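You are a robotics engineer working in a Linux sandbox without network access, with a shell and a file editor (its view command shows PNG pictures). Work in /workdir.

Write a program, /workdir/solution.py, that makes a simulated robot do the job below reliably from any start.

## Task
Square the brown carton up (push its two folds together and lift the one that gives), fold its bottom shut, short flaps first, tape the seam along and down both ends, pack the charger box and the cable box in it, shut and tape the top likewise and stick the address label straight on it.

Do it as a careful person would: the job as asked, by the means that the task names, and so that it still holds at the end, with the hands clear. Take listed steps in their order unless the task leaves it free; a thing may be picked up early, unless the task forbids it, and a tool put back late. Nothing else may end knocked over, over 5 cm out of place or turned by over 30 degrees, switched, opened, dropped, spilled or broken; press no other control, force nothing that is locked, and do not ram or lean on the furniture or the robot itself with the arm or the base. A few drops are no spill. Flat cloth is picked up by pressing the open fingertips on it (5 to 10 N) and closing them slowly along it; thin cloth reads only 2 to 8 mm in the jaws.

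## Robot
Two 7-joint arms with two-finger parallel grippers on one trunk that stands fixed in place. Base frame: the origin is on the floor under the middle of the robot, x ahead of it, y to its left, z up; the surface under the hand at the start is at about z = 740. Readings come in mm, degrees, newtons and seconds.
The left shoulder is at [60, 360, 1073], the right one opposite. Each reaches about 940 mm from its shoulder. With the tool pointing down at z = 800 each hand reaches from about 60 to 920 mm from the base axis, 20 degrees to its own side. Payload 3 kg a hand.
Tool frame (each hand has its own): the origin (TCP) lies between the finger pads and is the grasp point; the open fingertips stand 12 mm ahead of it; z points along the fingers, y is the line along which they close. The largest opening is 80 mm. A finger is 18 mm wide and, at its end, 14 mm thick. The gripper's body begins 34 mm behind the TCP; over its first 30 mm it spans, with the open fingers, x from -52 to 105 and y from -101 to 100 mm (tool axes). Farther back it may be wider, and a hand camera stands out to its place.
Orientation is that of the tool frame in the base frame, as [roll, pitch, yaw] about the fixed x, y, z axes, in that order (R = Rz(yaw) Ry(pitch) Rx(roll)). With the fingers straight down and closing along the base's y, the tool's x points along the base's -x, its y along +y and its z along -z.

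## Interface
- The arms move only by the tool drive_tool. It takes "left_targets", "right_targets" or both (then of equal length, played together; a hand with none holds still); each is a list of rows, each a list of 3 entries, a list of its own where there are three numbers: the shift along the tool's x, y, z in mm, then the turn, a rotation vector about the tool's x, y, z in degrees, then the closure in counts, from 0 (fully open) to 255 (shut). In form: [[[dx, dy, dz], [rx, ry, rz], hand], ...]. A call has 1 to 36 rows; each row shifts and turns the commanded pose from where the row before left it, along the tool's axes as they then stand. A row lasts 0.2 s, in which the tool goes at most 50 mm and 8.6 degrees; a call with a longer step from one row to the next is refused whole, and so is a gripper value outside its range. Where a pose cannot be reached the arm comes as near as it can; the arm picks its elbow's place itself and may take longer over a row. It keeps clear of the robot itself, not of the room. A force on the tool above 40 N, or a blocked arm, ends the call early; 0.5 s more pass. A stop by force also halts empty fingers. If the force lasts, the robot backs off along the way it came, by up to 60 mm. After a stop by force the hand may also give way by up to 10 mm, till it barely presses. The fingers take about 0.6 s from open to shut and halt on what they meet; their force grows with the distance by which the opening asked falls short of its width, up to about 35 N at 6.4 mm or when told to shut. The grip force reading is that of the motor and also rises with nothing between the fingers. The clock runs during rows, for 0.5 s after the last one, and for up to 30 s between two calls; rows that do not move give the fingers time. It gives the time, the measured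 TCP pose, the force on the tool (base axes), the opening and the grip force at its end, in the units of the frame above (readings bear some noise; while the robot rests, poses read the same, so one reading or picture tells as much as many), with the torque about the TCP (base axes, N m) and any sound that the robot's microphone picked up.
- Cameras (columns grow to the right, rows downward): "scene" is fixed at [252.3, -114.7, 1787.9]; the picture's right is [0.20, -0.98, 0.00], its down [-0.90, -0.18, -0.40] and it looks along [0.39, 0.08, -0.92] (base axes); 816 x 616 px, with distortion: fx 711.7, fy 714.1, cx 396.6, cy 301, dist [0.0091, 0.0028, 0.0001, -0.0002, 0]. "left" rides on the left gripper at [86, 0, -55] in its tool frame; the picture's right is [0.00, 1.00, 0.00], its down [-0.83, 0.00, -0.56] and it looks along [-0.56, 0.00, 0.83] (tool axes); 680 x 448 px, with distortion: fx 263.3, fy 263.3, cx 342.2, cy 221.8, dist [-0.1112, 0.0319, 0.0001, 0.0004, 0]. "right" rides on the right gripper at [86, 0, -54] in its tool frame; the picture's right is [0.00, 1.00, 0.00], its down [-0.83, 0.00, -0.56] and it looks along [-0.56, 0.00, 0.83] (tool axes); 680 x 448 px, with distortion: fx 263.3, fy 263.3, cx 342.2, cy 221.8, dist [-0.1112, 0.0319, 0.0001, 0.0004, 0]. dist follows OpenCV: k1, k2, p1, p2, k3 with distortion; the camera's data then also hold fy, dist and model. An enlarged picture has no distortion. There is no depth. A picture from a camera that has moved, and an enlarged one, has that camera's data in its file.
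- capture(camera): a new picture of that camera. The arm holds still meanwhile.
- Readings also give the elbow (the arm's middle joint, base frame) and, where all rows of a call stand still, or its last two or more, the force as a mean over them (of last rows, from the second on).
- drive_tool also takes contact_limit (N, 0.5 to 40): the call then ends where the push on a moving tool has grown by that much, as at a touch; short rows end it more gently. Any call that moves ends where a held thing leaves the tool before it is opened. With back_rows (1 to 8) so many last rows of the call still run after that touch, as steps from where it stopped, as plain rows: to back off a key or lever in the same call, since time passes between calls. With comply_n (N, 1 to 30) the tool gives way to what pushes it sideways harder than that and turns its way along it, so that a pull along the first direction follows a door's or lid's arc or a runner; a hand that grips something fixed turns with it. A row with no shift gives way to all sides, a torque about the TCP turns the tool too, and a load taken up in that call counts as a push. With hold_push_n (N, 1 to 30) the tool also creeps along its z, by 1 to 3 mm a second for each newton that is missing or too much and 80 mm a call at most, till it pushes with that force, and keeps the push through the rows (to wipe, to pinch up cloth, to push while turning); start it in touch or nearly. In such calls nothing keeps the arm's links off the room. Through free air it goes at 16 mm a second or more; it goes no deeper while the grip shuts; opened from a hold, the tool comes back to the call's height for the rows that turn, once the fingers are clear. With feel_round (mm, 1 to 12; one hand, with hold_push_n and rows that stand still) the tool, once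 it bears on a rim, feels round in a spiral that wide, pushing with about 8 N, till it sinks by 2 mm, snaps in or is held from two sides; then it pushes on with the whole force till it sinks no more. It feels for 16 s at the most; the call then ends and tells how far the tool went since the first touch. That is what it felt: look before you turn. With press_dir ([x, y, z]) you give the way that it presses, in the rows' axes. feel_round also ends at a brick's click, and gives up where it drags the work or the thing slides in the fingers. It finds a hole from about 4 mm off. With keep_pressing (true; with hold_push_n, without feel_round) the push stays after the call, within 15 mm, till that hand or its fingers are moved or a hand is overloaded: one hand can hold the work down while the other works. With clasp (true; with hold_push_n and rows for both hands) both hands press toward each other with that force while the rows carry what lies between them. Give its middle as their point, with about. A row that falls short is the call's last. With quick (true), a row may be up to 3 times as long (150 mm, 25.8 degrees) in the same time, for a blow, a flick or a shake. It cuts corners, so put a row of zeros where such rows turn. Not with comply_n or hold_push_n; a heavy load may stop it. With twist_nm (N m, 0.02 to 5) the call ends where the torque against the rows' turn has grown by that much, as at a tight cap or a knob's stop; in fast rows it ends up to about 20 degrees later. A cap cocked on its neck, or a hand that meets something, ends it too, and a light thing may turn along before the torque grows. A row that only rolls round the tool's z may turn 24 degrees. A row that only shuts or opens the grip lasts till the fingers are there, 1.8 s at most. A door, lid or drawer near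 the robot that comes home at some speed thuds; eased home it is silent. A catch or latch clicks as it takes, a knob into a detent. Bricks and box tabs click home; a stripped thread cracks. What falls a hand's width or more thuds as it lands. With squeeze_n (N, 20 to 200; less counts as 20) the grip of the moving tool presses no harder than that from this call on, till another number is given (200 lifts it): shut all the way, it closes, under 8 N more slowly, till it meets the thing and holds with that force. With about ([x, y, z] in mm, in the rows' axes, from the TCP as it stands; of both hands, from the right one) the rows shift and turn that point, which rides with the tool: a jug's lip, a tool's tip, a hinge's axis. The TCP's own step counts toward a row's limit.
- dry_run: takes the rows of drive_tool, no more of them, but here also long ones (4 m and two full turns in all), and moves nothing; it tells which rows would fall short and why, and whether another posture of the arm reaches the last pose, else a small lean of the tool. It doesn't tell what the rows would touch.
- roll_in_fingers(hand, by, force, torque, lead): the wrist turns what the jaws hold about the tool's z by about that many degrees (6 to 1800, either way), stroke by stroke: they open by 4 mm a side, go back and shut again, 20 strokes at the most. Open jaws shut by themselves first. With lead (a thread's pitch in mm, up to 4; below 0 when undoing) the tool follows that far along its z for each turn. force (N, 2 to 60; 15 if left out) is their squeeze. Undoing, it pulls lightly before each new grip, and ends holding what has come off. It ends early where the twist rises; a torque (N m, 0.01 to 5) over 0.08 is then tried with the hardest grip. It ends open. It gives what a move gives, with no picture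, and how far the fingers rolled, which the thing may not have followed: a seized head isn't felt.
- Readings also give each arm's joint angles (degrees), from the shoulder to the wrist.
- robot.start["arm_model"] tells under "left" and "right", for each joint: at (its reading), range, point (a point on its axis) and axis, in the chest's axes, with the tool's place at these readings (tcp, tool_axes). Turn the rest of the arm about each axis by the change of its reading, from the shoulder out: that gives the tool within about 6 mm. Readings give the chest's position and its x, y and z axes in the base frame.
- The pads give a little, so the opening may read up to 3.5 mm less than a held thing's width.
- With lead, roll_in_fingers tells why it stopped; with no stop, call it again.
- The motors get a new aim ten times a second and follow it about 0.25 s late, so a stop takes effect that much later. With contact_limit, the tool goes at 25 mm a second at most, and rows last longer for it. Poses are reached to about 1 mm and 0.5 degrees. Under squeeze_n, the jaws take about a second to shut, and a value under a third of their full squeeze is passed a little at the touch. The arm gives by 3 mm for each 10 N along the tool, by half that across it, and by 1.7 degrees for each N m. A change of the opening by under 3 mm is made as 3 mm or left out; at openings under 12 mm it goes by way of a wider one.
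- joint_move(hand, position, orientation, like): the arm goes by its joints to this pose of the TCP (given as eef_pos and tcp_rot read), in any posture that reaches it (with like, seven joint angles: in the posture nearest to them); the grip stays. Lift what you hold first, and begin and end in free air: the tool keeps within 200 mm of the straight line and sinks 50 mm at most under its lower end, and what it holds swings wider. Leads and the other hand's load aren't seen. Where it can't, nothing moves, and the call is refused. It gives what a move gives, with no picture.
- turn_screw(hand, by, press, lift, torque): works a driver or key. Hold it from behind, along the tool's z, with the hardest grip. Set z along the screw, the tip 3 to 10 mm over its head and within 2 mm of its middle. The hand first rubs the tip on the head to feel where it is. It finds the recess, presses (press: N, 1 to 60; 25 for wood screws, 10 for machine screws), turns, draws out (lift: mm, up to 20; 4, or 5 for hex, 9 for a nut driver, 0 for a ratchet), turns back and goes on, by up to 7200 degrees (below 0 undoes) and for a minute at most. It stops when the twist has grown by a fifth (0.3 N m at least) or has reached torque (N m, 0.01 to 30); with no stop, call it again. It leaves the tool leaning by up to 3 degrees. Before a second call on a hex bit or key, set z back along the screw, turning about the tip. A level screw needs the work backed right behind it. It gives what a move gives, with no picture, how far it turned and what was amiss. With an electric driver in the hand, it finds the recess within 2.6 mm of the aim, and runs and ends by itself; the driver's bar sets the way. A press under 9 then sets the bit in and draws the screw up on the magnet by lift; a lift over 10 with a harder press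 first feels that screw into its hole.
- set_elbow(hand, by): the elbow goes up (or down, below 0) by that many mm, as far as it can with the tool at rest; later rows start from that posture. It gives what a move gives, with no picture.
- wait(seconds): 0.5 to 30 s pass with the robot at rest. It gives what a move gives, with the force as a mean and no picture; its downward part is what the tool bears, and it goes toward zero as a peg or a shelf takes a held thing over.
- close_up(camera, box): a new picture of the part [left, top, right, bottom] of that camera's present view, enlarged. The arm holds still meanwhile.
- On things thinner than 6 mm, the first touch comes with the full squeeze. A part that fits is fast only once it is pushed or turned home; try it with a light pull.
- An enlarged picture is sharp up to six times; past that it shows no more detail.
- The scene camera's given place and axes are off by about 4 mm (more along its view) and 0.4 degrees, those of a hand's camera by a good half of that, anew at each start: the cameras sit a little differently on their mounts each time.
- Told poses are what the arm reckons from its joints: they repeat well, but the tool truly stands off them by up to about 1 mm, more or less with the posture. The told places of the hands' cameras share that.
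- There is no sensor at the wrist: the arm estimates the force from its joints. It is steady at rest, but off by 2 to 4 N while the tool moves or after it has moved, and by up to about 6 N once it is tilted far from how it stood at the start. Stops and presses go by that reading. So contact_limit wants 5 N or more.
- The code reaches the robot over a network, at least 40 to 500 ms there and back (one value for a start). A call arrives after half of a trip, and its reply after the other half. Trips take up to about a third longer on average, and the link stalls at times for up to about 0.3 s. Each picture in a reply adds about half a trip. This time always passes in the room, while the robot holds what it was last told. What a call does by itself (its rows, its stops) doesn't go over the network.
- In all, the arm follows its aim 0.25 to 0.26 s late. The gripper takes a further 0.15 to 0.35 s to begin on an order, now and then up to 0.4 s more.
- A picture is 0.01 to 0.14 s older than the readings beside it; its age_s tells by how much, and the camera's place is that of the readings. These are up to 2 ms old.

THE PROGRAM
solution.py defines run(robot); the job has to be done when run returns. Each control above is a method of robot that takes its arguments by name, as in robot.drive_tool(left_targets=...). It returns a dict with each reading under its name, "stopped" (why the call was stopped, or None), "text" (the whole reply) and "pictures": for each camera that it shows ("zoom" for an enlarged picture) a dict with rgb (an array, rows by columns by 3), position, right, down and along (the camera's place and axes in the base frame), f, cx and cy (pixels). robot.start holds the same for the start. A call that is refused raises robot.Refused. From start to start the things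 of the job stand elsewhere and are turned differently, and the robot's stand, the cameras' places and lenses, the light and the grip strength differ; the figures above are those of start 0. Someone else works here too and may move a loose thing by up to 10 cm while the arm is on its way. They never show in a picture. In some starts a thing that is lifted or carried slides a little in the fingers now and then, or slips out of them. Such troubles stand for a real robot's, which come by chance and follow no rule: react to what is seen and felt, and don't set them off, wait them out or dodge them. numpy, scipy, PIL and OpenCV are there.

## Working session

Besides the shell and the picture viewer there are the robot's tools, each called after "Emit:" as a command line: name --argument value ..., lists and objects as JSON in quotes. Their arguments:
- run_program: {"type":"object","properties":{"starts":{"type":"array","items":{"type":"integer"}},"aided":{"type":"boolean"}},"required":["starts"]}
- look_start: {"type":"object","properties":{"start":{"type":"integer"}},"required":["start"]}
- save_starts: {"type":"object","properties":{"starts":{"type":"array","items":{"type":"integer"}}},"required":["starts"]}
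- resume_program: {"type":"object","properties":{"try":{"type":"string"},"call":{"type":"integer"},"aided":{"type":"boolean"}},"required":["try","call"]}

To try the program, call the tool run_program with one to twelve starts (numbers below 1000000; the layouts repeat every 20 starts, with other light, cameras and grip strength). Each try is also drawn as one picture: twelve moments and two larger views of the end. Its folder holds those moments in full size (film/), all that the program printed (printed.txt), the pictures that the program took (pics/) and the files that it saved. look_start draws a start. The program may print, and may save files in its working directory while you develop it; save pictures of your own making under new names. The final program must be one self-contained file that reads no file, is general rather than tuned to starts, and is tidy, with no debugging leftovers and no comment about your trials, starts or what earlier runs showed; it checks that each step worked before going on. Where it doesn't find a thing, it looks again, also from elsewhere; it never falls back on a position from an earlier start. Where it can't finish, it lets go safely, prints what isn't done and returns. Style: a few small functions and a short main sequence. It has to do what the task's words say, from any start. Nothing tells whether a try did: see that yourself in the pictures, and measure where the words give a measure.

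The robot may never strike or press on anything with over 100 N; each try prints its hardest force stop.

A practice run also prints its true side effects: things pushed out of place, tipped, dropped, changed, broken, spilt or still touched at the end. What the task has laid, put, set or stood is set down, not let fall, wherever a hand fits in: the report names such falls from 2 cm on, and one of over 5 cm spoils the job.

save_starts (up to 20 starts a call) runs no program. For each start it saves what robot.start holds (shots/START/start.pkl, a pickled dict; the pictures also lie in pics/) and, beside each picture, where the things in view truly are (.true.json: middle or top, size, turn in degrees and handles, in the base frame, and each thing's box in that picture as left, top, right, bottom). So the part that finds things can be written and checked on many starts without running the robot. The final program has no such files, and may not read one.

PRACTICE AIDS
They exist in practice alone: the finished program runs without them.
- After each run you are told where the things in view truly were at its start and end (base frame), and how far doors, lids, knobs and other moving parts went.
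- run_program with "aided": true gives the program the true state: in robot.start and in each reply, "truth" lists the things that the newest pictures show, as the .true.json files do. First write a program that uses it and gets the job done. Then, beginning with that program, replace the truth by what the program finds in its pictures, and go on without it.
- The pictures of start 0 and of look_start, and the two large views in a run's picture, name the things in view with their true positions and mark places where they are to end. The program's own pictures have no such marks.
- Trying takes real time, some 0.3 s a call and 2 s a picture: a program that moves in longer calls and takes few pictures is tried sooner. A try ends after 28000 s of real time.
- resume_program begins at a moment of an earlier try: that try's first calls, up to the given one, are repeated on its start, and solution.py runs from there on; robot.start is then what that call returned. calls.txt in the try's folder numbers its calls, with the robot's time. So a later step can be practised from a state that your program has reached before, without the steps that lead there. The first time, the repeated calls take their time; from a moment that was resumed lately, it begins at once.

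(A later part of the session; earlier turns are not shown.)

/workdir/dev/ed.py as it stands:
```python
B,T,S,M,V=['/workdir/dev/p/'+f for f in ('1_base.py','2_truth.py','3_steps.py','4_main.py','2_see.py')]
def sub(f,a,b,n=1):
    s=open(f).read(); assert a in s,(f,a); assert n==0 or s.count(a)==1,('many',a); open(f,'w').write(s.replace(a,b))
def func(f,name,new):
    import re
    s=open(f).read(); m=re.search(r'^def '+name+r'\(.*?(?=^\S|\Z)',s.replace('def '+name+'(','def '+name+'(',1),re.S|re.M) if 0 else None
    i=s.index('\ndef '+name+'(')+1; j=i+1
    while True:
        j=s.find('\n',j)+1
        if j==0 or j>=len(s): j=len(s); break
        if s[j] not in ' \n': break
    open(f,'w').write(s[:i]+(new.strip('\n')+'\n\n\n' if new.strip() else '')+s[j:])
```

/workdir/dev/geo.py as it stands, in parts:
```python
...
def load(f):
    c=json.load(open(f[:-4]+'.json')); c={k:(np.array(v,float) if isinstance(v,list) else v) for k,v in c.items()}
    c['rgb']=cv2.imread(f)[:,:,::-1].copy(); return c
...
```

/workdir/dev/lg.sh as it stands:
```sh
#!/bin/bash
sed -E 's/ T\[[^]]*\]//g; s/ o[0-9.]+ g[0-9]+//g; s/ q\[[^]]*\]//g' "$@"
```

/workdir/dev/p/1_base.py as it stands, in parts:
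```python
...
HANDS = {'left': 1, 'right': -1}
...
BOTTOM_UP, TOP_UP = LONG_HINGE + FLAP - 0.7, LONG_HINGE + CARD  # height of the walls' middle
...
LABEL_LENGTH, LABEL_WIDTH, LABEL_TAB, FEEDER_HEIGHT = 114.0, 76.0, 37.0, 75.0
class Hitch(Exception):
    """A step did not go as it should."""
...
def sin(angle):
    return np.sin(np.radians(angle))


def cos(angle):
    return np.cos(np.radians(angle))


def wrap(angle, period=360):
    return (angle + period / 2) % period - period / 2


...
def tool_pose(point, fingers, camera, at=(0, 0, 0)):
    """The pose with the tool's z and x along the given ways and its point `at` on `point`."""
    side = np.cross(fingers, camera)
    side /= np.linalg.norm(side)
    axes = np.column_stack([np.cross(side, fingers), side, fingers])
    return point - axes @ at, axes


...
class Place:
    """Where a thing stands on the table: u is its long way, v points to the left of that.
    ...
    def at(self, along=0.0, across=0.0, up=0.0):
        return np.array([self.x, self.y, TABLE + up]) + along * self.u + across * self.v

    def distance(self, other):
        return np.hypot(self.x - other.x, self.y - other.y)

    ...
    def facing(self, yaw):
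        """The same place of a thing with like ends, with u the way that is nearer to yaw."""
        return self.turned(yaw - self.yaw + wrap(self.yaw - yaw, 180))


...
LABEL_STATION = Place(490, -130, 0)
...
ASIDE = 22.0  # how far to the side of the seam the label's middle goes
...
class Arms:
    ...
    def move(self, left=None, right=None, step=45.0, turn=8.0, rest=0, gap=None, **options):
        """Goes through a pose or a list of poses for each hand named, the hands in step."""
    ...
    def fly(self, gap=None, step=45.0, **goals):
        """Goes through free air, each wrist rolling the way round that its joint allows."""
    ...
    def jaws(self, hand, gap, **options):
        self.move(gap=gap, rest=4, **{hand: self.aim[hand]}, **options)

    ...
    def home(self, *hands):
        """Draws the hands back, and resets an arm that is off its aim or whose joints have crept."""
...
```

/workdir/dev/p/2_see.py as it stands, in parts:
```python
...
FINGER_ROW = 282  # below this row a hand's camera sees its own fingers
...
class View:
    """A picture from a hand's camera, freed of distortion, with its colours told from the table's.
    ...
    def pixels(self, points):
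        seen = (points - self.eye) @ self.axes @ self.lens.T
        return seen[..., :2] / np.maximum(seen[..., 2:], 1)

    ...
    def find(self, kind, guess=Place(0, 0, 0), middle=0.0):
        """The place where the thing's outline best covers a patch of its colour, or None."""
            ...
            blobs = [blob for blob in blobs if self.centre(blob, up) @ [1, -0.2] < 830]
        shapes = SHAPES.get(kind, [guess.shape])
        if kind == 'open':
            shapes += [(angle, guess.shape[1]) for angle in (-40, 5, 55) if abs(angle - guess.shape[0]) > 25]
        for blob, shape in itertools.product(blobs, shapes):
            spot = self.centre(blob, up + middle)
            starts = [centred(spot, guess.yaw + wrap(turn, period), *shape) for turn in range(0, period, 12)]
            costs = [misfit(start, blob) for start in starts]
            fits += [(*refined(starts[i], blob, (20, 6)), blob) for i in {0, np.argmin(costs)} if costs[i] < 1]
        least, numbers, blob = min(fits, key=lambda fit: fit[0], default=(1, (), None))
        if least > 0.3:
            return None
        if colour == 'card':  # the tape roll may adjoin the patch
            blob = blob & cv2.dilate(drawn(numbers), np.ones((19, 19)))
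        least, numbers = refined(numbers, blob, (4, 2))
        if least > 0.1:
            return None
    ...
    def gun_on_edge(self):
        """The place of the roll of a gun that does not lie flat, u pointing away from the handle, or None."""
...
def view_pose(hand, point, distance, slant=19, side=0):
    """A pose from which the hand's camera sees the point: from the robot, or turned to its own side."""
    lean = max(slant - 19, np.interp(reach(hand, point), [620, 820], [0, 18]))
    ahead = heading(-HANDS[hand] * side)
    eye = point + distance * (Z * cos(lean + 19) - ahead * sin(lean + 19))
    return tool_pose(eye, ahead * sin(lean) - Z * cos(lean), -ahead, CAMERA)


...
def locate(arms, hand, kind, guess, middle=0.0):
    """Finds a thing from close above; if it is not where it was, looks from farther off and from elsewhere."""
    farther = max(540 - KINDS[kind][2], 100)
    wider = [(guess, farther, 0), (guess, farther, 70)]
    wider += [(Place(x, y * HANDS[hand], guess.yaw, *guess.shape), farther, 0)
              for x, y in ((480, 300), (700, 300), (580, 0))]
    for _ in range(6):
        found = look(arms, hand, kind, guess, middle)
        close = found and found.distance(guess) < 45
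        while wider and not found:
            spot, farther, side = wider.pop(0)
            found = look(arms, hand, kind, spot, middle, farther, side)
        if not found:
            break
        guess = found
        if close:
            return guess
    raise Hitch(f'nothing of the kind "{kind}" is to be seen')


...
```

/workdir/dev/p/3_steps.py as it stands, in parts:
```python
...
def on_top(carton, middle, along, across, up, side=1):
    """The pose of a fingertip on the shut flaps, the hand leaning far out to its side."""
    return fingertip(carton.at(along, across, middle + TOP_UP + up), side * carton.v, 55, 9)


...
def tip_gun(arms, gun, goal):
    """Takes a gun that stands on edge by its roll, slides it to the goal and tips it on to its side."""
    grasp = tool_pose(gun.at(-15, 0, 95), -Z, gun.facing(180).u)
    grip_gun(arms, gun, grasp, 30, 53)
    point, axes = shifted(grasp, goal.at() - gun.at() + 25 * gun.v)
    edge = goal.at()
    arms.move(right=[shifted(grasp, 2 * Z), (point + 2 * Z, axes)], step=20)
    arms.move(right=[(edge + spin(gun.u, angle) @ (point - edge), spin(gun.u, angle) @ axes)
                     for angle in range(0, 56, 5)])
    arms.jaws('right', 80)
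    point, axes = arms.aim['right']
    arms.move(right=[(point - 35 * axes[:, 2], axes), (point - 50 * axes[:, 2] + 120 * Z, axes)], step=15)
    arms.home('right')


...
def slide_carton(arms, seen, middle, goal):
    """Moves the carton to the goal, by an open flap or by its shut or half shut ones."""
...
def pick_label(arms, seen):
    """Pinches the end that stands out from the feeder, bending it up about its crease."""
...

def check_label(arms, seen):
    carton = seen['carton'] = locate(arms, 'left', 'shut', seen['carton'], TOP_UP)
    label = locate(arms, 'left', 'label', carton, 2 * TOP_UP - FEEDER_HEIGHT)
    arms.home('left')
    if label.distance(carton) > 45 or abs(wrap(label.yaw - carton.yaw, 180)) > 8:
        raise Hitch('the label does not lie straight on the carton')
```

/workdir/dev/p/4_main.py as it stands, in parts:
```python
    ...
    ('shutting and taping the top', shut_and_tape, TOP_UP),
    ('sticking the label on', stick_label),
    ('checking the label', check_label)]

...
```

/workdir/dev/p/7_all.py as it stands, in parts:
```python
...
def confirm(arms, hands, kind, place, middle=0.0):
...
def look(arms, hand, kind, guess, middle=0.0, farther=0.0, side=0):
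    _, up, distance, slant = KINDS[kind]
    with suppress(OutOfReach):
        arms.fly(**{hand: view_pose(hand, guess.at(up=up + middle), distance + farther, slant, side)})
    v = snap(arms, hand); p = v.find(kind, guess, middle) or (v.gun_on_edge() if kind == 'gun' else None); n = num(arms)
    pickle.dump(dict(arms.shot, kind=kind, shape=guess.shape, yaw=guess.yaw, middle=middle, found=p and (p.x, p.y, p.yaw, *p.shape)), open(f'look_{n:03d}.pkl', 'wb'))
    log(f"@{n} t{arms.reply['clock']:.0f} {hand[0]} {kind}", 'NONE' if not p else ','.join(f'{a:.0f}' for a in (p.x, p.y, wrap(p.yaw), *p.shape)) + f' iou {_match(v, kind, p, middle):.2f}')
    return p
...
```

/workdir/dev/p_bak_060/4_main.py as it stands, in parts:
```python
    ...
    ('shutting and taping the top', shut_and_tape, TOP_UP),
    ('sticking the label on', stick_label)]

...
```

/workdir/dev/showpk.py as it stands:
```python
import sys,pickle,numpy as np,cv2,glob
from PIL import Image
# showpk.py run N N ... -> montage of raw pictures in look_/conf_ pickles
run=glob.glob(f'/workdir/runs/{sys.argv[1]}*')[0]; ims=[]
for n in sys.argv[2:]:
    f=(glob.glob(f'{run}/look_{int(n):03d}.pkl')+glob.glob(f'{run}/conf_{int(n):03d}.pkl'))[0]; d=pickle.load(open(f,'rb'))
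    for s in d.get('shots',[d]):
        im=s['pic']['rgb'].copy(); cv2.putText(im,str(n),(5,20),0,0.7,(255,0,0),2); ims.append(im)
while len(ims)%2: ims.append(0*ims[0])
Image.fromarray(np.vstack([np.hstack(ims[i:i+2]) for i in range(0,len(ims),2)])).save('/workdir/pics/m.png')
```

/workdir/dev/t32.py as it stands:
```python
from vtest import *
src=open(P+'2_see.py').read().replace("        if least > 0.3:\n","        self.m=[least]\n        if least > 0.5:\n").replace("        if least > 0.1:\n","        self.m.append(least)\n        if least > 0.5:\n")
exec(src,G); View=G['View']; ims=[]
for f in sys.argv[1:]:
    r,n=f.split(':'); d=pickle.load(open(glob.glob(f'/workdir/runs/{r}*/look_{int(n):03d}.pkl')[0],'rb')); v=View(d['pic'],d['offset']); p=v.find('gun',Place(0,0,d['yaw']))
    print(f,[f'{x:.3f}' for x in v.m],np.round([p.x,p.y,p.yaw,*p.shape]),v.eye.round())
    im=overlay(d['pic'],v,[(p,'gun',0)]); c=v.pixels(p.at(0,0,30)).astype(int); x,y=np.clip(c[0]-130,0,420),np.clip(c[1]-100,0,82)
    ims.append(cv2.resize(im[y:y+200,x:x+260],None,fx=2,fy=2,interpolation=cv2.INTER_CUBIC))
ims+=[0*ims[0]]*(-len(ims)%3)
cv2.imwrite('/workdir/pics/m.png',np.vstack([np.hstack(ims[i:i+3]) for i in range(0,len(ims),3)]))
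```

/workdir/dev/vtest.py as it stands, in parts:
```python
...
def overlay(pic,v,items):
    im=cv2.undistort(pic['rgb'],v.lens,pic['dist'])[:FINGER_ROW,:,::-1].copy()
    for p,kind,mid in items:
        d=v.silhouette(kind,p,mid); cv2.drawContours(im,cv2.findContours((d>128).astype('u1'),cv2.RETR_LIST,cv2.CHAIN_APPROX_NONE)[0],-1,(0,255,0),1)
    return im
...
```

```bash
cd /workdir/dev; cat > t34.py <<'E'
from vtest import *
ims=[]
for f in sys.argv[1:]:
    r,n=f.split(':'); d=pickle.load(open(glob.glob(f'/workdir/runs/{r}*/look_{int(n):03d}.pkl')[0],'rb')); v=View(d['pic'],d['offset']); p=v.gun_on_edge()
    im=cv2.undistort(d['pic']['rgb'],v.lens,d['pic']['dist'])[:FINGER_ROW,:,::-1].copy()
    c=v.pixels(p.at(0,0,60)).astype(int); x,y=np.clip(c[0]-90,0,500),np.clip(c[1]-100,0,82)
    im=cv2.resize(im[y:y+200,x:x+180],None,fx=2,fy=2,interpolation=cv2.INTER_CUBIC)
    for s in (1,-1):
        q=(v.pixels(np.array([p.at(-15+a,s*b,95) for a,b in ((-9,40),(9,40),(9,54),(-9,54))]))-[x,y])*2
        cv2.polylines(im,[q.astype(np.int32)],True,(0,255,0),1)
    ims.append(im); print(f,np.round([p.x,p.y,p.yaw]),v.eye.round())
ims+=[0*ims[0]]*(-len(ims)%4)
cv2.imwrite('/workdir/pics/m.png',np.vstack([np.hstack(ims[i:i+4]) for i in range(0,len(ims),4)]))
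E
python t34.py 068_start301:537 068_start301:551 068_start306:543 068_start302:680 068_start307:497 068_start307:511 068_start307:523 068_start304:451;  grep -A3 -E '^@(551|537) ' ../runs/068_start301/log.txt | sed -E 's/ q\[[^]]*\]//g' | cut -c1-200; grep -B1 'lower right -> 1' ../runs/068_start30[1267]/log.txt | grep '#' | sed -E 's/ q\[[^]]*\]//g' | cut -c17-130 | head -12; grep -B3 'not in the jaws' ../runs/068_start30[147]/log.txt | grep -E 'grip_gun' | sed -E 's/ q\[[^]]*\]//g' | cut -c17-130
```

```text
068_start301:537 [ 418. -333.  175.] [ 275. -324. 1129.]
068_start301:551 [ 493. -363.  175.] [ 371. -366. 1129.]
068_start306:543 [ 569. -384.  151.] [ 443. -390. 1129.]
068_start302:680 [ 704.  -88. -152.] [ 540.  -73. 1110.]
068_start307:497 [ 545. -319.  175.] [ 416. -314. 1130.]
068_start307:511 [ 620. -350.  176.] [ 503. -351. 1130.]
068_start307:523 [ 614. -349.  176.] [ 503. -351. 1130.]
068_start304:451 [ 570. -492.  -16.] [ 452. -476. 1130.]
@537 t1233 r gun 418,-333,175,90 iou 0.09
#538 t1236 grip_gun:1009 R[432,-334,985] F[-1,1,-1] T[-0.1,-0.2,0.1] o80.0 g0
#539 t1237 grip_gun:1010 R[433,-335,895] F[-1,1,0] T[-0.1,-0.1,0.1] o80.0 g0
#540 t1240 grip_gun:1010 R[433,-335,836] F[-1,0,1] T[0.1,-0.1,0.2] o80.0 g0
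--
@551 t1259 r gun 493,-363,175,90 iou 0.08
#552 t1261 grip_gun:1009 R[508,-364,985] F[0,0,0] T[0.1,-0.1,0.2] o80.0 g0
#553 t1263 grip_gun:1010 R[508,-365,895] F[0,0,0] T[0.0,-0.2,0.2] o80.0 g0
#554 t1266 grip_gun:1010 R[508,-364,848] F[0,0,-1] T[0.0,-0.1,0.0] o80.0 g0 stopped in row 11 (right hand): the force on the tool changed by as much as was asked; the commanded pose now lies on the ro
t301/log.txt-#554 t1266 grip_gun:1010 R[508,-364,848] F[0,0,-1] T[0.0,-0.1,0.0] o80.0 g0 stopped in row 11 (right 
t301/log.txt-#566 t1285 grip_gun:1010 R[513,-364,847] F[0,1,-1] T[-0.1,0.0,0.2] o80.0 g0 stopped in row 12 (right 
t301/log.txt-#578 t1305 grip_gun:1010 R[516,-365,848] F[0,0,0] T[0.1,0.0,0.1] o80.0 g0 stopped in row 11 (right ha
t301/log.txt-#590 t1324 grip_gun:1010 R[515,-365,848] F[0,-1,-1] T[0.1,-0.2,0.1] o80.0 g0 stopped in row 11 (right
t301/log.txt-#602 t1344 grip_gun:1010 R[516,-365,848] F[0,2,-1] T[-0.2,-0.1,0.1] o80.0 g0 stopped in row 11 (right
t302/log.txt-#683 t1458 grip_gun:1010 R[718,-80,849] F[1,2,5] T[-0.3,0.1,0.2] o79.9 g0 stopped in row 11 (right ha
t302/log.txt-#698 t1487 grip_gun:1010 R[714,-82,847] F[0,1,3] T[-0.1,-0.0,0.1] o79.9 g0 stopped in row 11 (right h
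t302/log.txt-#713 t1516 grip_gun:1010 R[715,-82,846] F[3,3,0] T[-0.4,0.3,0.1] o79.9 g0 stopped in row 12 (right ha
t302/log.txt-#728 t1544 grip_gun:1010 R[726,-78,848] F[2,0,3] T[-0.0,0.3,0.2] o79.9 g0 stopped in row 12 (right ha
t302/log.txt-#744 t1573 grip_gun:1010 R[728,-77,850] F[0,1,3] T[-0.1,0.1,0.1] o79.9 g0 stopped in row 11 (right ha
t306/log.txt-#546 t1284 grip_gun:1010 R[582,-391,846] F[1,0,2] T[0.1,-0.0,0.1] o80.0 g0 stopped in row 12 (right h
t306/log.txt-#558 t1305 grip_gun:1010 R[585,-393,847] F[2,0,-1] T[-0.2,0.2,0.0] o80.0 g0 stopped in row 12 (right 
t301/log.txt-#541 t1244 grip_gun:1014 R[433,-334,836] F[-2,0,0] T[-0.1,-0.2,-0.0] o3.8 g38
t301/log.txt-#542 t1246 grip_gun:1017 R[433,-334,836] F[-2,0,0] T[0.0,-0.2,0.0] o80.0 g0
t304/log.txt-#455 t973 grip_gun:1014 R[556,-488,835] F[2,3,0] T[-0.3,0.2,0.0] o0.0 g25
t304/log.txt-#456 t975 grip_gun:1017 R[556,-488,835] F[2,4,0] T[-0.3,0.2,0.0] o80.0 g0
t307/log.txt-#501 t1132 grip_gun:1014 R[560,-320,836] F[0,0,1] T[-0.1,-0.1,-0.1] o4.0 g25
t307/log.txt-#502 t1134 grip_gun:1017 R[560,-320,836] F[-1,1,1] T[-0.0,-0.1,-0.2] o80.0 g0
```

View /workdir/pics/m.png

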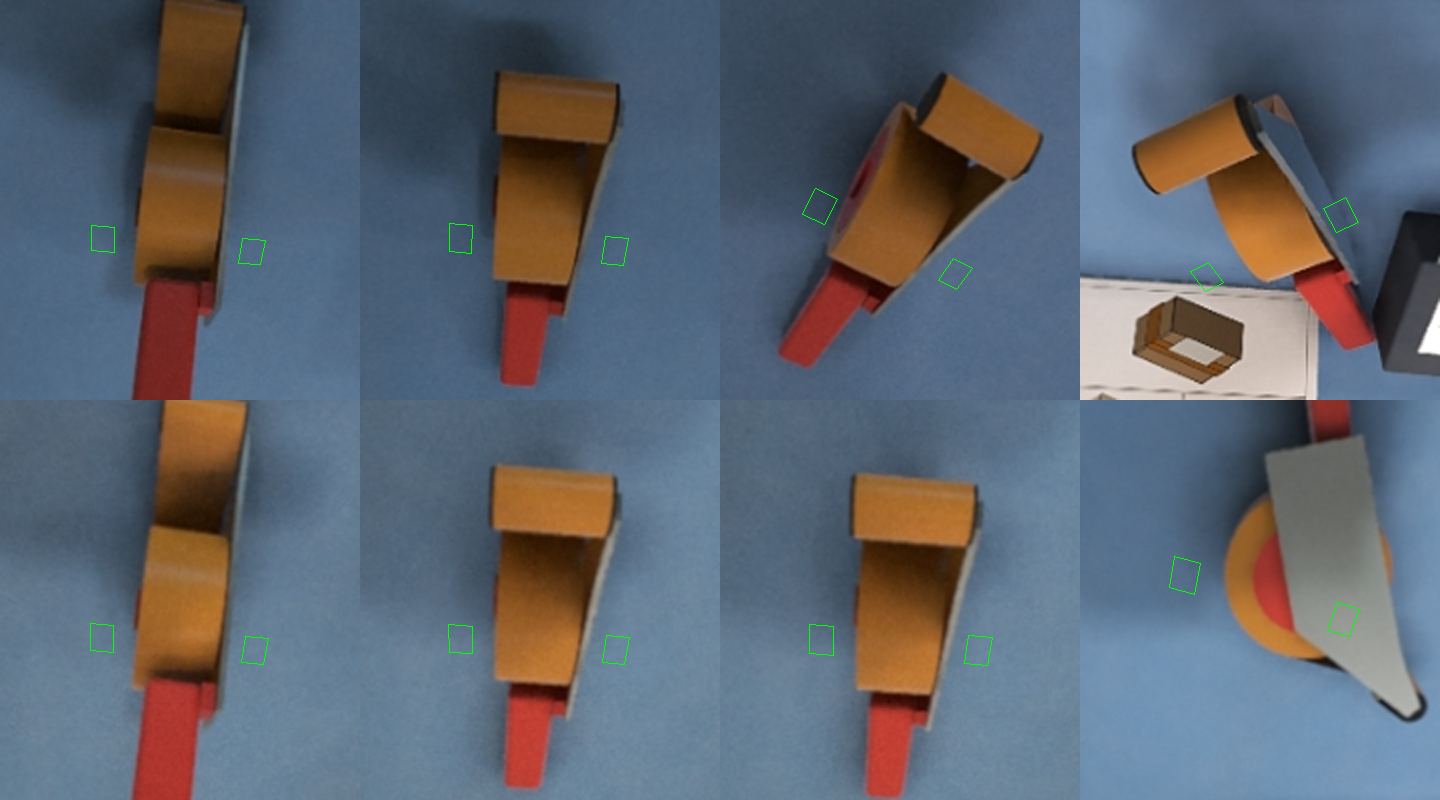

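```bash
cd /workdir/dev; python t32.py 068_start304:434 068_start304:436 068_start304:438 068_start304:449 068_start304:451 068_start304:463 068_start307:780 068_start307:797 068_start307:799; ./lg.sh ../runs/068_start303/log.txt | sed -n '/== 20/,$p' | head -32 | cut -c1-190
```

```text
068_start304:434 ['0.069', '0.068'] [ 345. -492. -172.    0.] [ 438. -275. 1318.]
068_start304:436 ['0.243', '0.243'] [ 522. -463. -347.  180.] [ 228. -488. 1129.]
068_start304:438 ['0.191', '0.190'] [ 331. -469. -170.  180.] [ 407. -445. 1129.]
068_start304:449 ['0.160', '0.160'] [ 329. -457. -171.  180.] [ 428. -405. 1130.]
== 20 sticking the label on @822
#823 t1872 look:1359 L[479,-31,1158] F[0,-1,-1]
@824 t1872 l shut 524,-31,-7 iou 0.96
#825 t1876 slide_carton:1136 L[429,330,1119] F[0,-3,0]
#826 t1879 drag:736 R[524,-32,968] F[1,2,1]
#827 t1881 drag:737 R[524,-31,903] F[1,0,0]
#828 t1883 drag:739 R[524,-32,858] F[0,2,2]
#829 t1884 bear_down:711 R[524,-32,857] F[-1,0,6]
#830 t1886 bear_down:711 R[524,-31,857] F[-2,0,11]
#831 t1887 bear_down:711 R[524,-31,857] F[-3,-1,13]
  bear right -> 6.58
#832 t1890 drag:741 R[491,-129,857] F[0,1,12]
#833 t1891 drag:742 R[490,-130,968] F[0,1,-2]
#834 t1893 slide_carton:1138 R[430,-380,1120] F[2,3,0]
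#835 t1896 look:1359 L[429,-130,1154] F[1,-1,0]
@836 t1896 l shut 492,-129,-3 iou 0.95
#837 t1900 stick_label:1239 L[430,330,1120] F[-1,-1,0]
#838 t1904 stick_label:1240 R[558,-206,951] F[0,1,0]
#839 t1908 stick_label:1241 R[559,-192,866] F[0,3,0]
#840 t1909 stick_label:1242 R[560,-192,859] F[0,2,6]
#841 t1911 stick_label:1243 L[454,21,1170] F[0,1,-1]
?843 confirm stick_label shut 149590 142371 ratio 1.05
#844 t1914 look:1359 L[754,61,984] F[-1,0,0]
@845 t1914 l label 793,61,-14 iou 0.98
#846 t1919 pick_label:1228 L[729,79,970] F[-1,-2,1]
#847 t1920 pick_label:1229 L[728,78,871] F[0,0,2]
#848 t1923 pick_label:1230 L[754,73,840] F[-1,0,1]
?849 confirm pick_label label 12825 10255 ratio 1.25
#850 t1926 pick_label:1232 L[753,72,843] F[-1,-1,4]
#851 t1929 pick_label:1233 L[705,85,1010] F[0,-2,1]
#852 t1932 stick_label:1251 L[477,-105,998] F[-2,-1,0]
#853 t1934 stick_label:1252 L[477,-105,939] F[0,0,0]Traceback (most recent call last):
  File "/workdir/dev/t32.py", line 6, in <module>
    print(f,[f'{x:.3f}' for x in v.m],np.round([p.x,p.y,p.yaw,*p.shape]),v.eye.round())
                                                ^^^
AttributeError: 'NoneType' object has no attribute 'x'
```

View /workdir/pics/m.png

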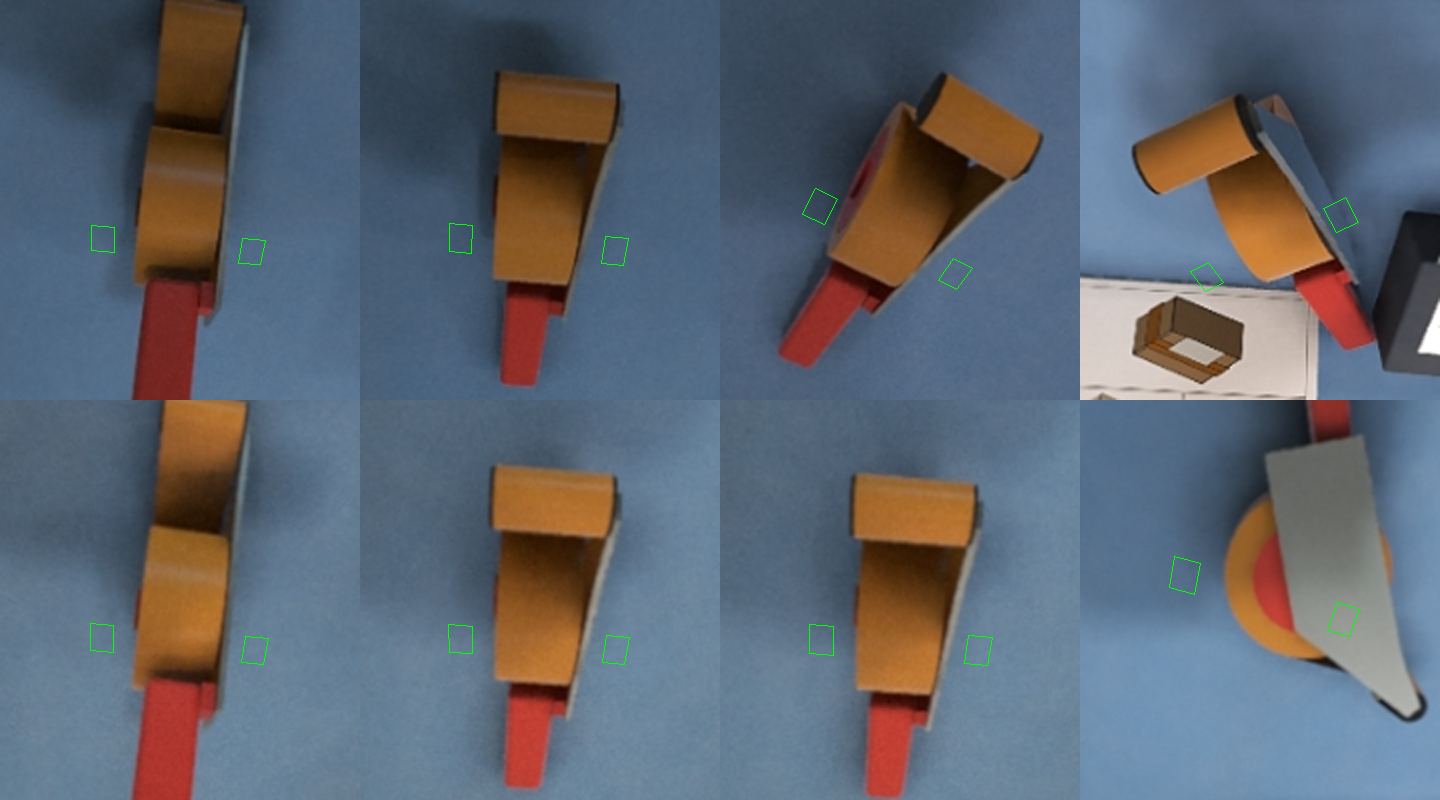

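```bash
cd /workdir/dev; python showpk.py 068_start304 438 449 451 463; ./lg.sh ../runs/068_start303/log.txt | sed -n '/== 20/,$p' | sed -n 33,50p | cut -c1-190; sed -n '/^#853/,/^#856/p' ../runs/068_start303/log.txt | sed -E 's/ q\[[^]]*\]//g' | cut -c1-150
```

```text
#854 t1938 stick_label:1253 L[458,-104,875] F[-1,0,0] stopped in row 16 (left hand): the held thing left the tool; the commanded pose is now the measured one
HITCH ['stick_label:1253', 'move:191', 'drive:1381'] stopped in row 16 (left hand): the held thing left the tool; the commanded pose is now the measured one
#856 t1942 back_off:270 L[458,-104,875] F[-1,0,0]
#857 t1944 back_off:272 L[458,-104,1020] F[0,0,2]
#858 t1948 withdraw:265 L[430,329,1121] F[2,-1,0]
#859 t1950 back_off:270 R[560,-192,859] F[0,2,0]
#860 t1953 back_off:272 R[559,-192,1020] F[0,3,-2]
#861 t1956 withdraw:265 R[429,-380,1120] F[1,1,0]
#862 t1960 look:1359 L[431,-129,1155] F[2,-1,0]
@863 t1960 l shut 500,-128,-4 iou 0.94
#864 t1964 stick_label:1239 L[430,330,1121] F[0,0,0]
#865 t1967 stick_label:1240 R[565,-207,952] F[0,2,0]
#866 t1972 stick_label:1241 R[566,-192,867] F[1,1,0]
#867 t1972 stick_label:1242 R[566,-192,859] F[0,2,3]
#868 t1974 stick_label:1243 L[465,22,1172] F[2,0,0]
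?870 confirm stick_label shut 145635 140293 ratio 1.04
#871 t1978 look:1359 L[755,62,984] F[1,2,-2]
@872 t1978 l label NONE
#853 t1934 stick_label:1252 L[477,-105,939] F[0,0,0] T[-0.0,-0.1,0.0] o0.0 g24
#854 t1938 stick_label:1253 L[458,-104,875] F[-1,0,0] T[0.0,-0.3,0.1] o0.0 g18 stopped in row 16 (left hand): the held thing left the tool; the comman
HITCH ['stick_label:1253', 'move:191', 'drive:1381'] stopped in row 16 (left hand): the held thing left the tool; the commanded pose is now the measur
#856 t1942 back_off:270 L[458,-104,875] F[-1,0,0] T[0.0,-0.3,0.1] o20.0 g0
```

View /workdir/pics/m.png

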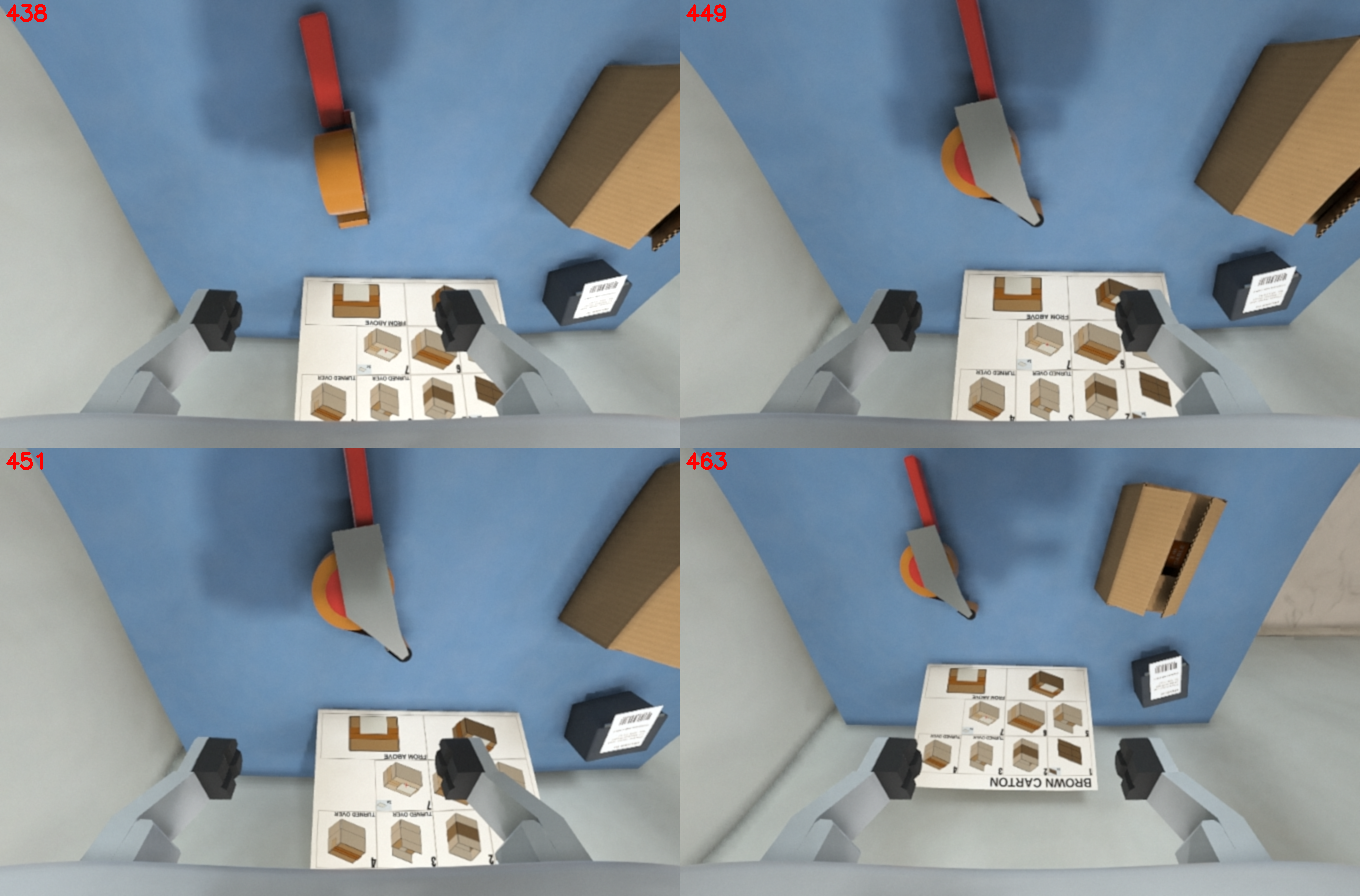

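```bash
cd /workdir/dev; python - <<'E'
from ed import *
sub(V,"for i in {0, np.argmin(costs)} if costs[i] < 1]","for i in {0, *np.argsort(costs)[:6 if kind == 'gun' else 1]}\n                     if costs[i] < 1]")
sub(S,"grasp = tool_pose(gun.at(-15, 0, 95), -Z, gun.facing(180).u)","grasp = tool_pose(gun.at(-12, 0, 95), gun.u * sin(20) - Z * cos(20), gun.facing(180).u)  # clear of the raised nose")
E
sed -i 's/    print(f,\[f/    if not p: print(f,v.m); continue\n    print(f,[f/' t32.py
time python t32.py 068_start304:449 068_start304:451 067_start225:176 068_start301:551 068_start301:537 068_start307:780 068_start307:797 068_start307:799 068_start304:438
cat > t35.py <<'E'
from vtest import *
d=pickle.load(open('/workdir/runs/068_start303/conf_870.pkl','rb')); s=d['shots'][0]; v=View(s['pic'],s['offset'])
p=v.find('label',Place(0,0,0),32); print(p and (p.x,p.y,p.yaw))
im=overlay(s['pic'],v,[(p,'label',32)] if p else []); m=cv2.imread('/workdir/pics/m.png'); im=cv2.resize(im,None,fx=2,fy=2); out=np.zeros((m.shape[0]+im.shape[0],m.shape[1],3),'u1'); out[:m.shape[0]]=m; out[m.shape[0]:,:im.shape[1]]=im; cv2.imwrite('/workdir/pics/m.png',cv2.resize(out,None,fx=.7,fy=.7))
E
python t35.py
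```

```text
068_start304:449 ['0.004', '0.004'] [ 520. -459.    9.  180.] [ 428. -405. 1130.]
068_start304:451 [1]
067_start225:176 ['0.134', '0.134'] [ 803. -266.  113.  180.] [ 433. -276. 1319.]
068_start301:551 ['0.303', '0.303'] [ 723. -406.   -8.  180.] [ 371. -366. 1129.]
068_start301:537 ['0.240', '0.240'] [ 553. -346.  157.    0.] [ 275. -324. 1129.]
068_start307:780 ['0.296', '0.296'] [ 617. -333.  -29.  180.] [ 436. -274. 1319.]
068_start307:797 ['0.387', '0.387'] [ 611. -341.  -33.  180.] [ 382.   -8. 1129.]
068_start307:799 ['0.236', '0.236'] [ 465. -214. -208.  180.] [ 510. -310. 1129.]
068_start304:438 ['0.190', '0.190'] [ 331. -469.  190.  180.] [ 407. -445. 1129.]
(np.float64(513.1884936117456), np.float64(-108.3450746597556), np.float64(-4.870209211874986))
real	0m20.580s
user	0m20.603s
sys	0m0.129s
```

View /workdir/pics/m.png

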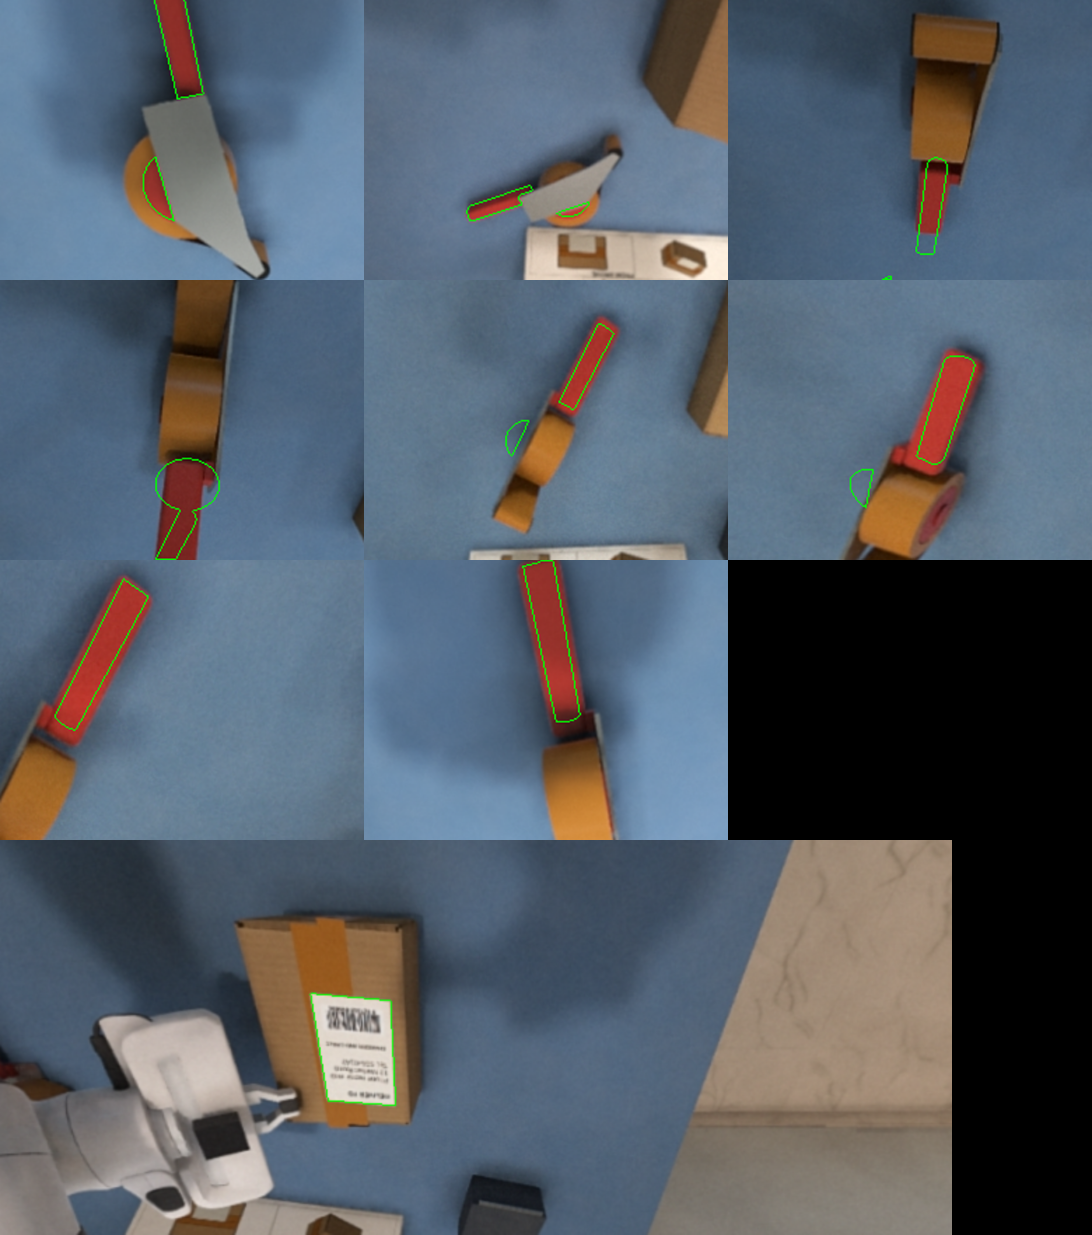

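```bash
cd /workdir/dev; python - <<'E'
from ed import *
func(S,'check_label','')
func(S,'stick_label','''
def lay_label(arms, seen, carton):
    """Lays the label along the seam; the right hand pins it while the left comes off its glue."""
    def lay(along, up, slope):
        fingers = carton.u * cos(slope) - Z * sin(slope)
        edge = carton.at(along - LABEL_LENGTH / 2, ASIDE, 2 * TOP_UP + up)
        return tool_pose(edge - 32 * fingers, fingers, carton.v)

    def pin(*spots):
        return [on_top(carton, TOP_UP, *spot, -1) for spot in spots]

    arms.home('left')
    arms.fly(right=on_top(carton, TOP_UP, 70, -70, 90, -1), gap=0)
    arms.move(right=pin((70, -55, 15), (70, -55, 5)), step=10, contact_limit=12)
    arms.move(right=pin((70, -55, -4)))
    arms.fly(left=view_pose('left', carton.at(0, 150, 2 * TOP_UP), 400))
    confirm(arms, HANDS, 'shut', carton, TOP_UP)
    pick_label(arms, seen)
    arms.fly(left=lay(66, 130, 42), step=30)
    arms.move(left=lay(66, 70, 42), step=20, rest=2)
    arms.move(left=[lay(64, 55, 44), lay(48, 30, 55), lay(38, 0, 62)], step=5, rest=2)
    arms.move(right=pin((70, -55, 9), (48, 0, 9), (48, 0, -5)), step=12, rest=1)
    arms.jaws('left', 14)
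    arms.move(left=[lay(14, 3, 62), lay(0, 3, 62)], step=4)
    arms.move(left=lay(0, 60, 62))
    arms.move(right=pin((48, 0, 9), (48, -40, 25), (70, -170, 150)))
    arms.home('right')
    return Place(*carton.at(0, ASIDE)[:2], carton.yaw)


def label_on(arms, carton):
    label = look(arms, 'left', 'label', carton, 2 * TOP_UP - FEEDER_HEIGHT)
    return label if label and label.distance(carton) < 55 else None


def stick_label(arms, seen):
    """Lays the label on unless it lies there already, presses it down all along and looks at it."""
    def press(along, up):
        return tool_pose(label.at(along, 0, 2 * TOP_UP + up), -Z, -label.u, (0, 0, 12))

    carton = slide_carton(arms, seen, TOP_UP, LABEL_STATION)
    label = label_on(arms, carton) or lay_label(arms, seen, carton)
    arms.fly(left=press(45, 40), gap=36)
    arms.move(left=[press(along, up) for along in (45, 22, 0, -22, -45) for up in (10, 1, -3.5, -3.5, 10)], step=12)
    arms.move(left=press(-45, 150))
    carton = seen['carton'] = locate(arms, 'left', 'shut', carton, TOP_UP)
    label = label_on(arms, carton)
    arms.home('left')
    if not label or abs(wrap(label.yaw - carton.yaw, 180)) > 8:
        raise Hitch('the label does not lie straight on the carton')
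''')
sub(M,"""    ('sticking the label on', stick_label),
    ('checking the label', check_label)]""","""    ('sticking the label on', stick_label)]""")
sub(M,"for _ in range(6):","for _ in range(9):")
E
./lg.sh ../runs/068_start307/log.txt | sed -n '/^@668/,/^@734/p' | grep -vE 'back_off|withdraw|grip_gun' | cut -c1-170
```

```text
@668 t1466 r gun 714,-608,5,0 iou 0.95
  lower right -> 0.0
?672 confirm take_gun gun 42763 40554 ratio 1.05
#676 t1482 raise_gun:1039 R[501,-426,768] F[0,0,-2]
#677 t1486 raise_gun:1041 R[547,-523,900] F[4,1,-1]
  sag -> -0.4
#679 t1487 bear_down:711 L[464,-19,858] F[-4,2,22]
  bear left -> 0.87
#680 t1494 lay_tape:1174 L[464,-19,858] F[-4,4,23] R[760,-65,955] F[3,0,-1]
#681 t1498 lay_tape:1177 L[464,-19,858] F[-4,3,23] R[738,-63,989] F[8,0,0] heard: rip, rip
#682 t1503 lay_tape:1180 L[464,-19,858] F[-4,3,22] R[647,-47,1064] F[3,0,1]
#683 t1504 lay_tape:1182 L[464,-19,858] F[-4,3,23] R[647,-47,1054] F[2,-1,0]
#684 t1506 bear_down:711 R[647,-47,1051] F[3,-2,1]
#685 t1507 bear_down:711 R[646,-47,1047] F[4,-1,2]
#686 t1508 bear_down:711 R[647,-48,1045] F[3,-1,5] heard: rip
#687 t1510 bear_down:711 R[647,-48,1045] F[4,-1,10]
#688 t1511 bear_down:711 R[648,-48,1044] F[4,-2,14]
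  bear right -> 14.48
#689 t1513 lay_tape:1185 L[465,-18,857] F[-2,2,18] R[608,-40,1044] F[6,-2,15] heard: rip
#690 t1516 lay_tape:1186 L[518,32,858] F[-3,3,10] R[608,-41,1044] F[5,-2,15]
#691 t1517 bear_down:711 L[518,31,858] F[-3,3,22]
  bear left -> 3.75
#692 t1521 lay_tape:1187 L[518,31,858] F[-3,3,22] R[468,-18,1044] F[5,0,15] heard: rip, rip, rip
#693 t1527 lay_tape:1188 L[518,31,858] F[-3,3,22] R[290,10,987] F[3,0,2]
#694 t1530 lay_tape:1189 L[559,-32,858] F[-4,4,8] R[290,9,987] F[3,0,2]
#695 t1531 bear_down:711 L[559,-32,858] F[-4,4,18]
#696 t1532 bear_down:711 L[559,-32,858] F[-4,4,21]
  bear left -> 5.26
#697 t1535 lay_tape:1190 L[559,-32,858] F[-4,4,21] R[256,15,949] F[3,0,1]
#698 t1538 lay_tape:1191 L[559,-32,858] F[-5,4,21] R[271,12,920] F[-3,1,2] heard: snap, rip, snap, rip
#699 t1542 lay_tape:1192 L[559,-32,858] F[-3,3,21] R[330,3,963] F[2,-1,2]
#700 t1545 lay_tape:1193 L[559,-32,858] F[-1,2,22] R[483,-326,973] F[3,0,0] heard: snap
#701 t1547 lay_tape:1194 L[584,130,1011] F[-3,2,-5] R[483,-325,972] F[3,-2,0]
#702 t1550 lower_gun:1046 R[548,-524,909] F[2,1,0]
#703 t1554 lower_gun:1047 R[503,-427,770] F[-1,0,-1]
#704 t1557 return_gun:1055 R[673,-629,768] F[-1,1,-1]
#705 t1560 return_gun:1056 R[674,-629,768] F[-1,1,0]
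#706 t1562 return_gun:1057 R[673,-629,918] F[1,0,1]
?707 confirm return_gun gun 8132 5705 ratio 1.43
#708 t1564 return_gun:1060 R[431,-381,1120] F[0,1,0]
#709 t1568 look:1359 L[474,-26,1157] F[2,0,-2]
@710 t1568 l shut 522,-27,-10 iou 0.95
#711 t1570 tape_gaps:587 L[393,11,962] F[2,-2,-1]
#713 t1576 tape_gaps:587 L[650,-63,963] F[0,0,-2]
  gaps -> 2
HITCH ['shut_and_tape:1214'] the tape does not cover the seam and both ends
#722 t1594 look:1359 L[461,-26,1205] F[3,-1,-2]
@723 t1594 l open 522,-27,-9,85,88 iou 0.97
#724 t1598 tape_gaps:587 L[393,8,962] F[2,-1,-1]
#726 t1604 tape_gaps:587 L[652,-64,962] F[2,-2,-1]
  gaps -> 2
#728 t1608 hold_beside_seam:989 L[478,41,952] F[-2,0,-5]
#729 t1612 hold_beside_seam:990 L[475,23,868] F[-3,3,-4]
#730 t1613 hold_beside_seam:991 L[475,23,858] F[-1,2,3]
#731 t1614 bear_down:711 L[476,23,858] F[-2,2,12]
#732 t1616 bear_down:711 L[476,24,858] F[-2,2,22]
  bear left -> 6.44
#733 t1618 look:1359 R[644,-609,1069] F[0,0,0]
@734 t1618 r gun 725,-606,6,0 iou 0.96
```

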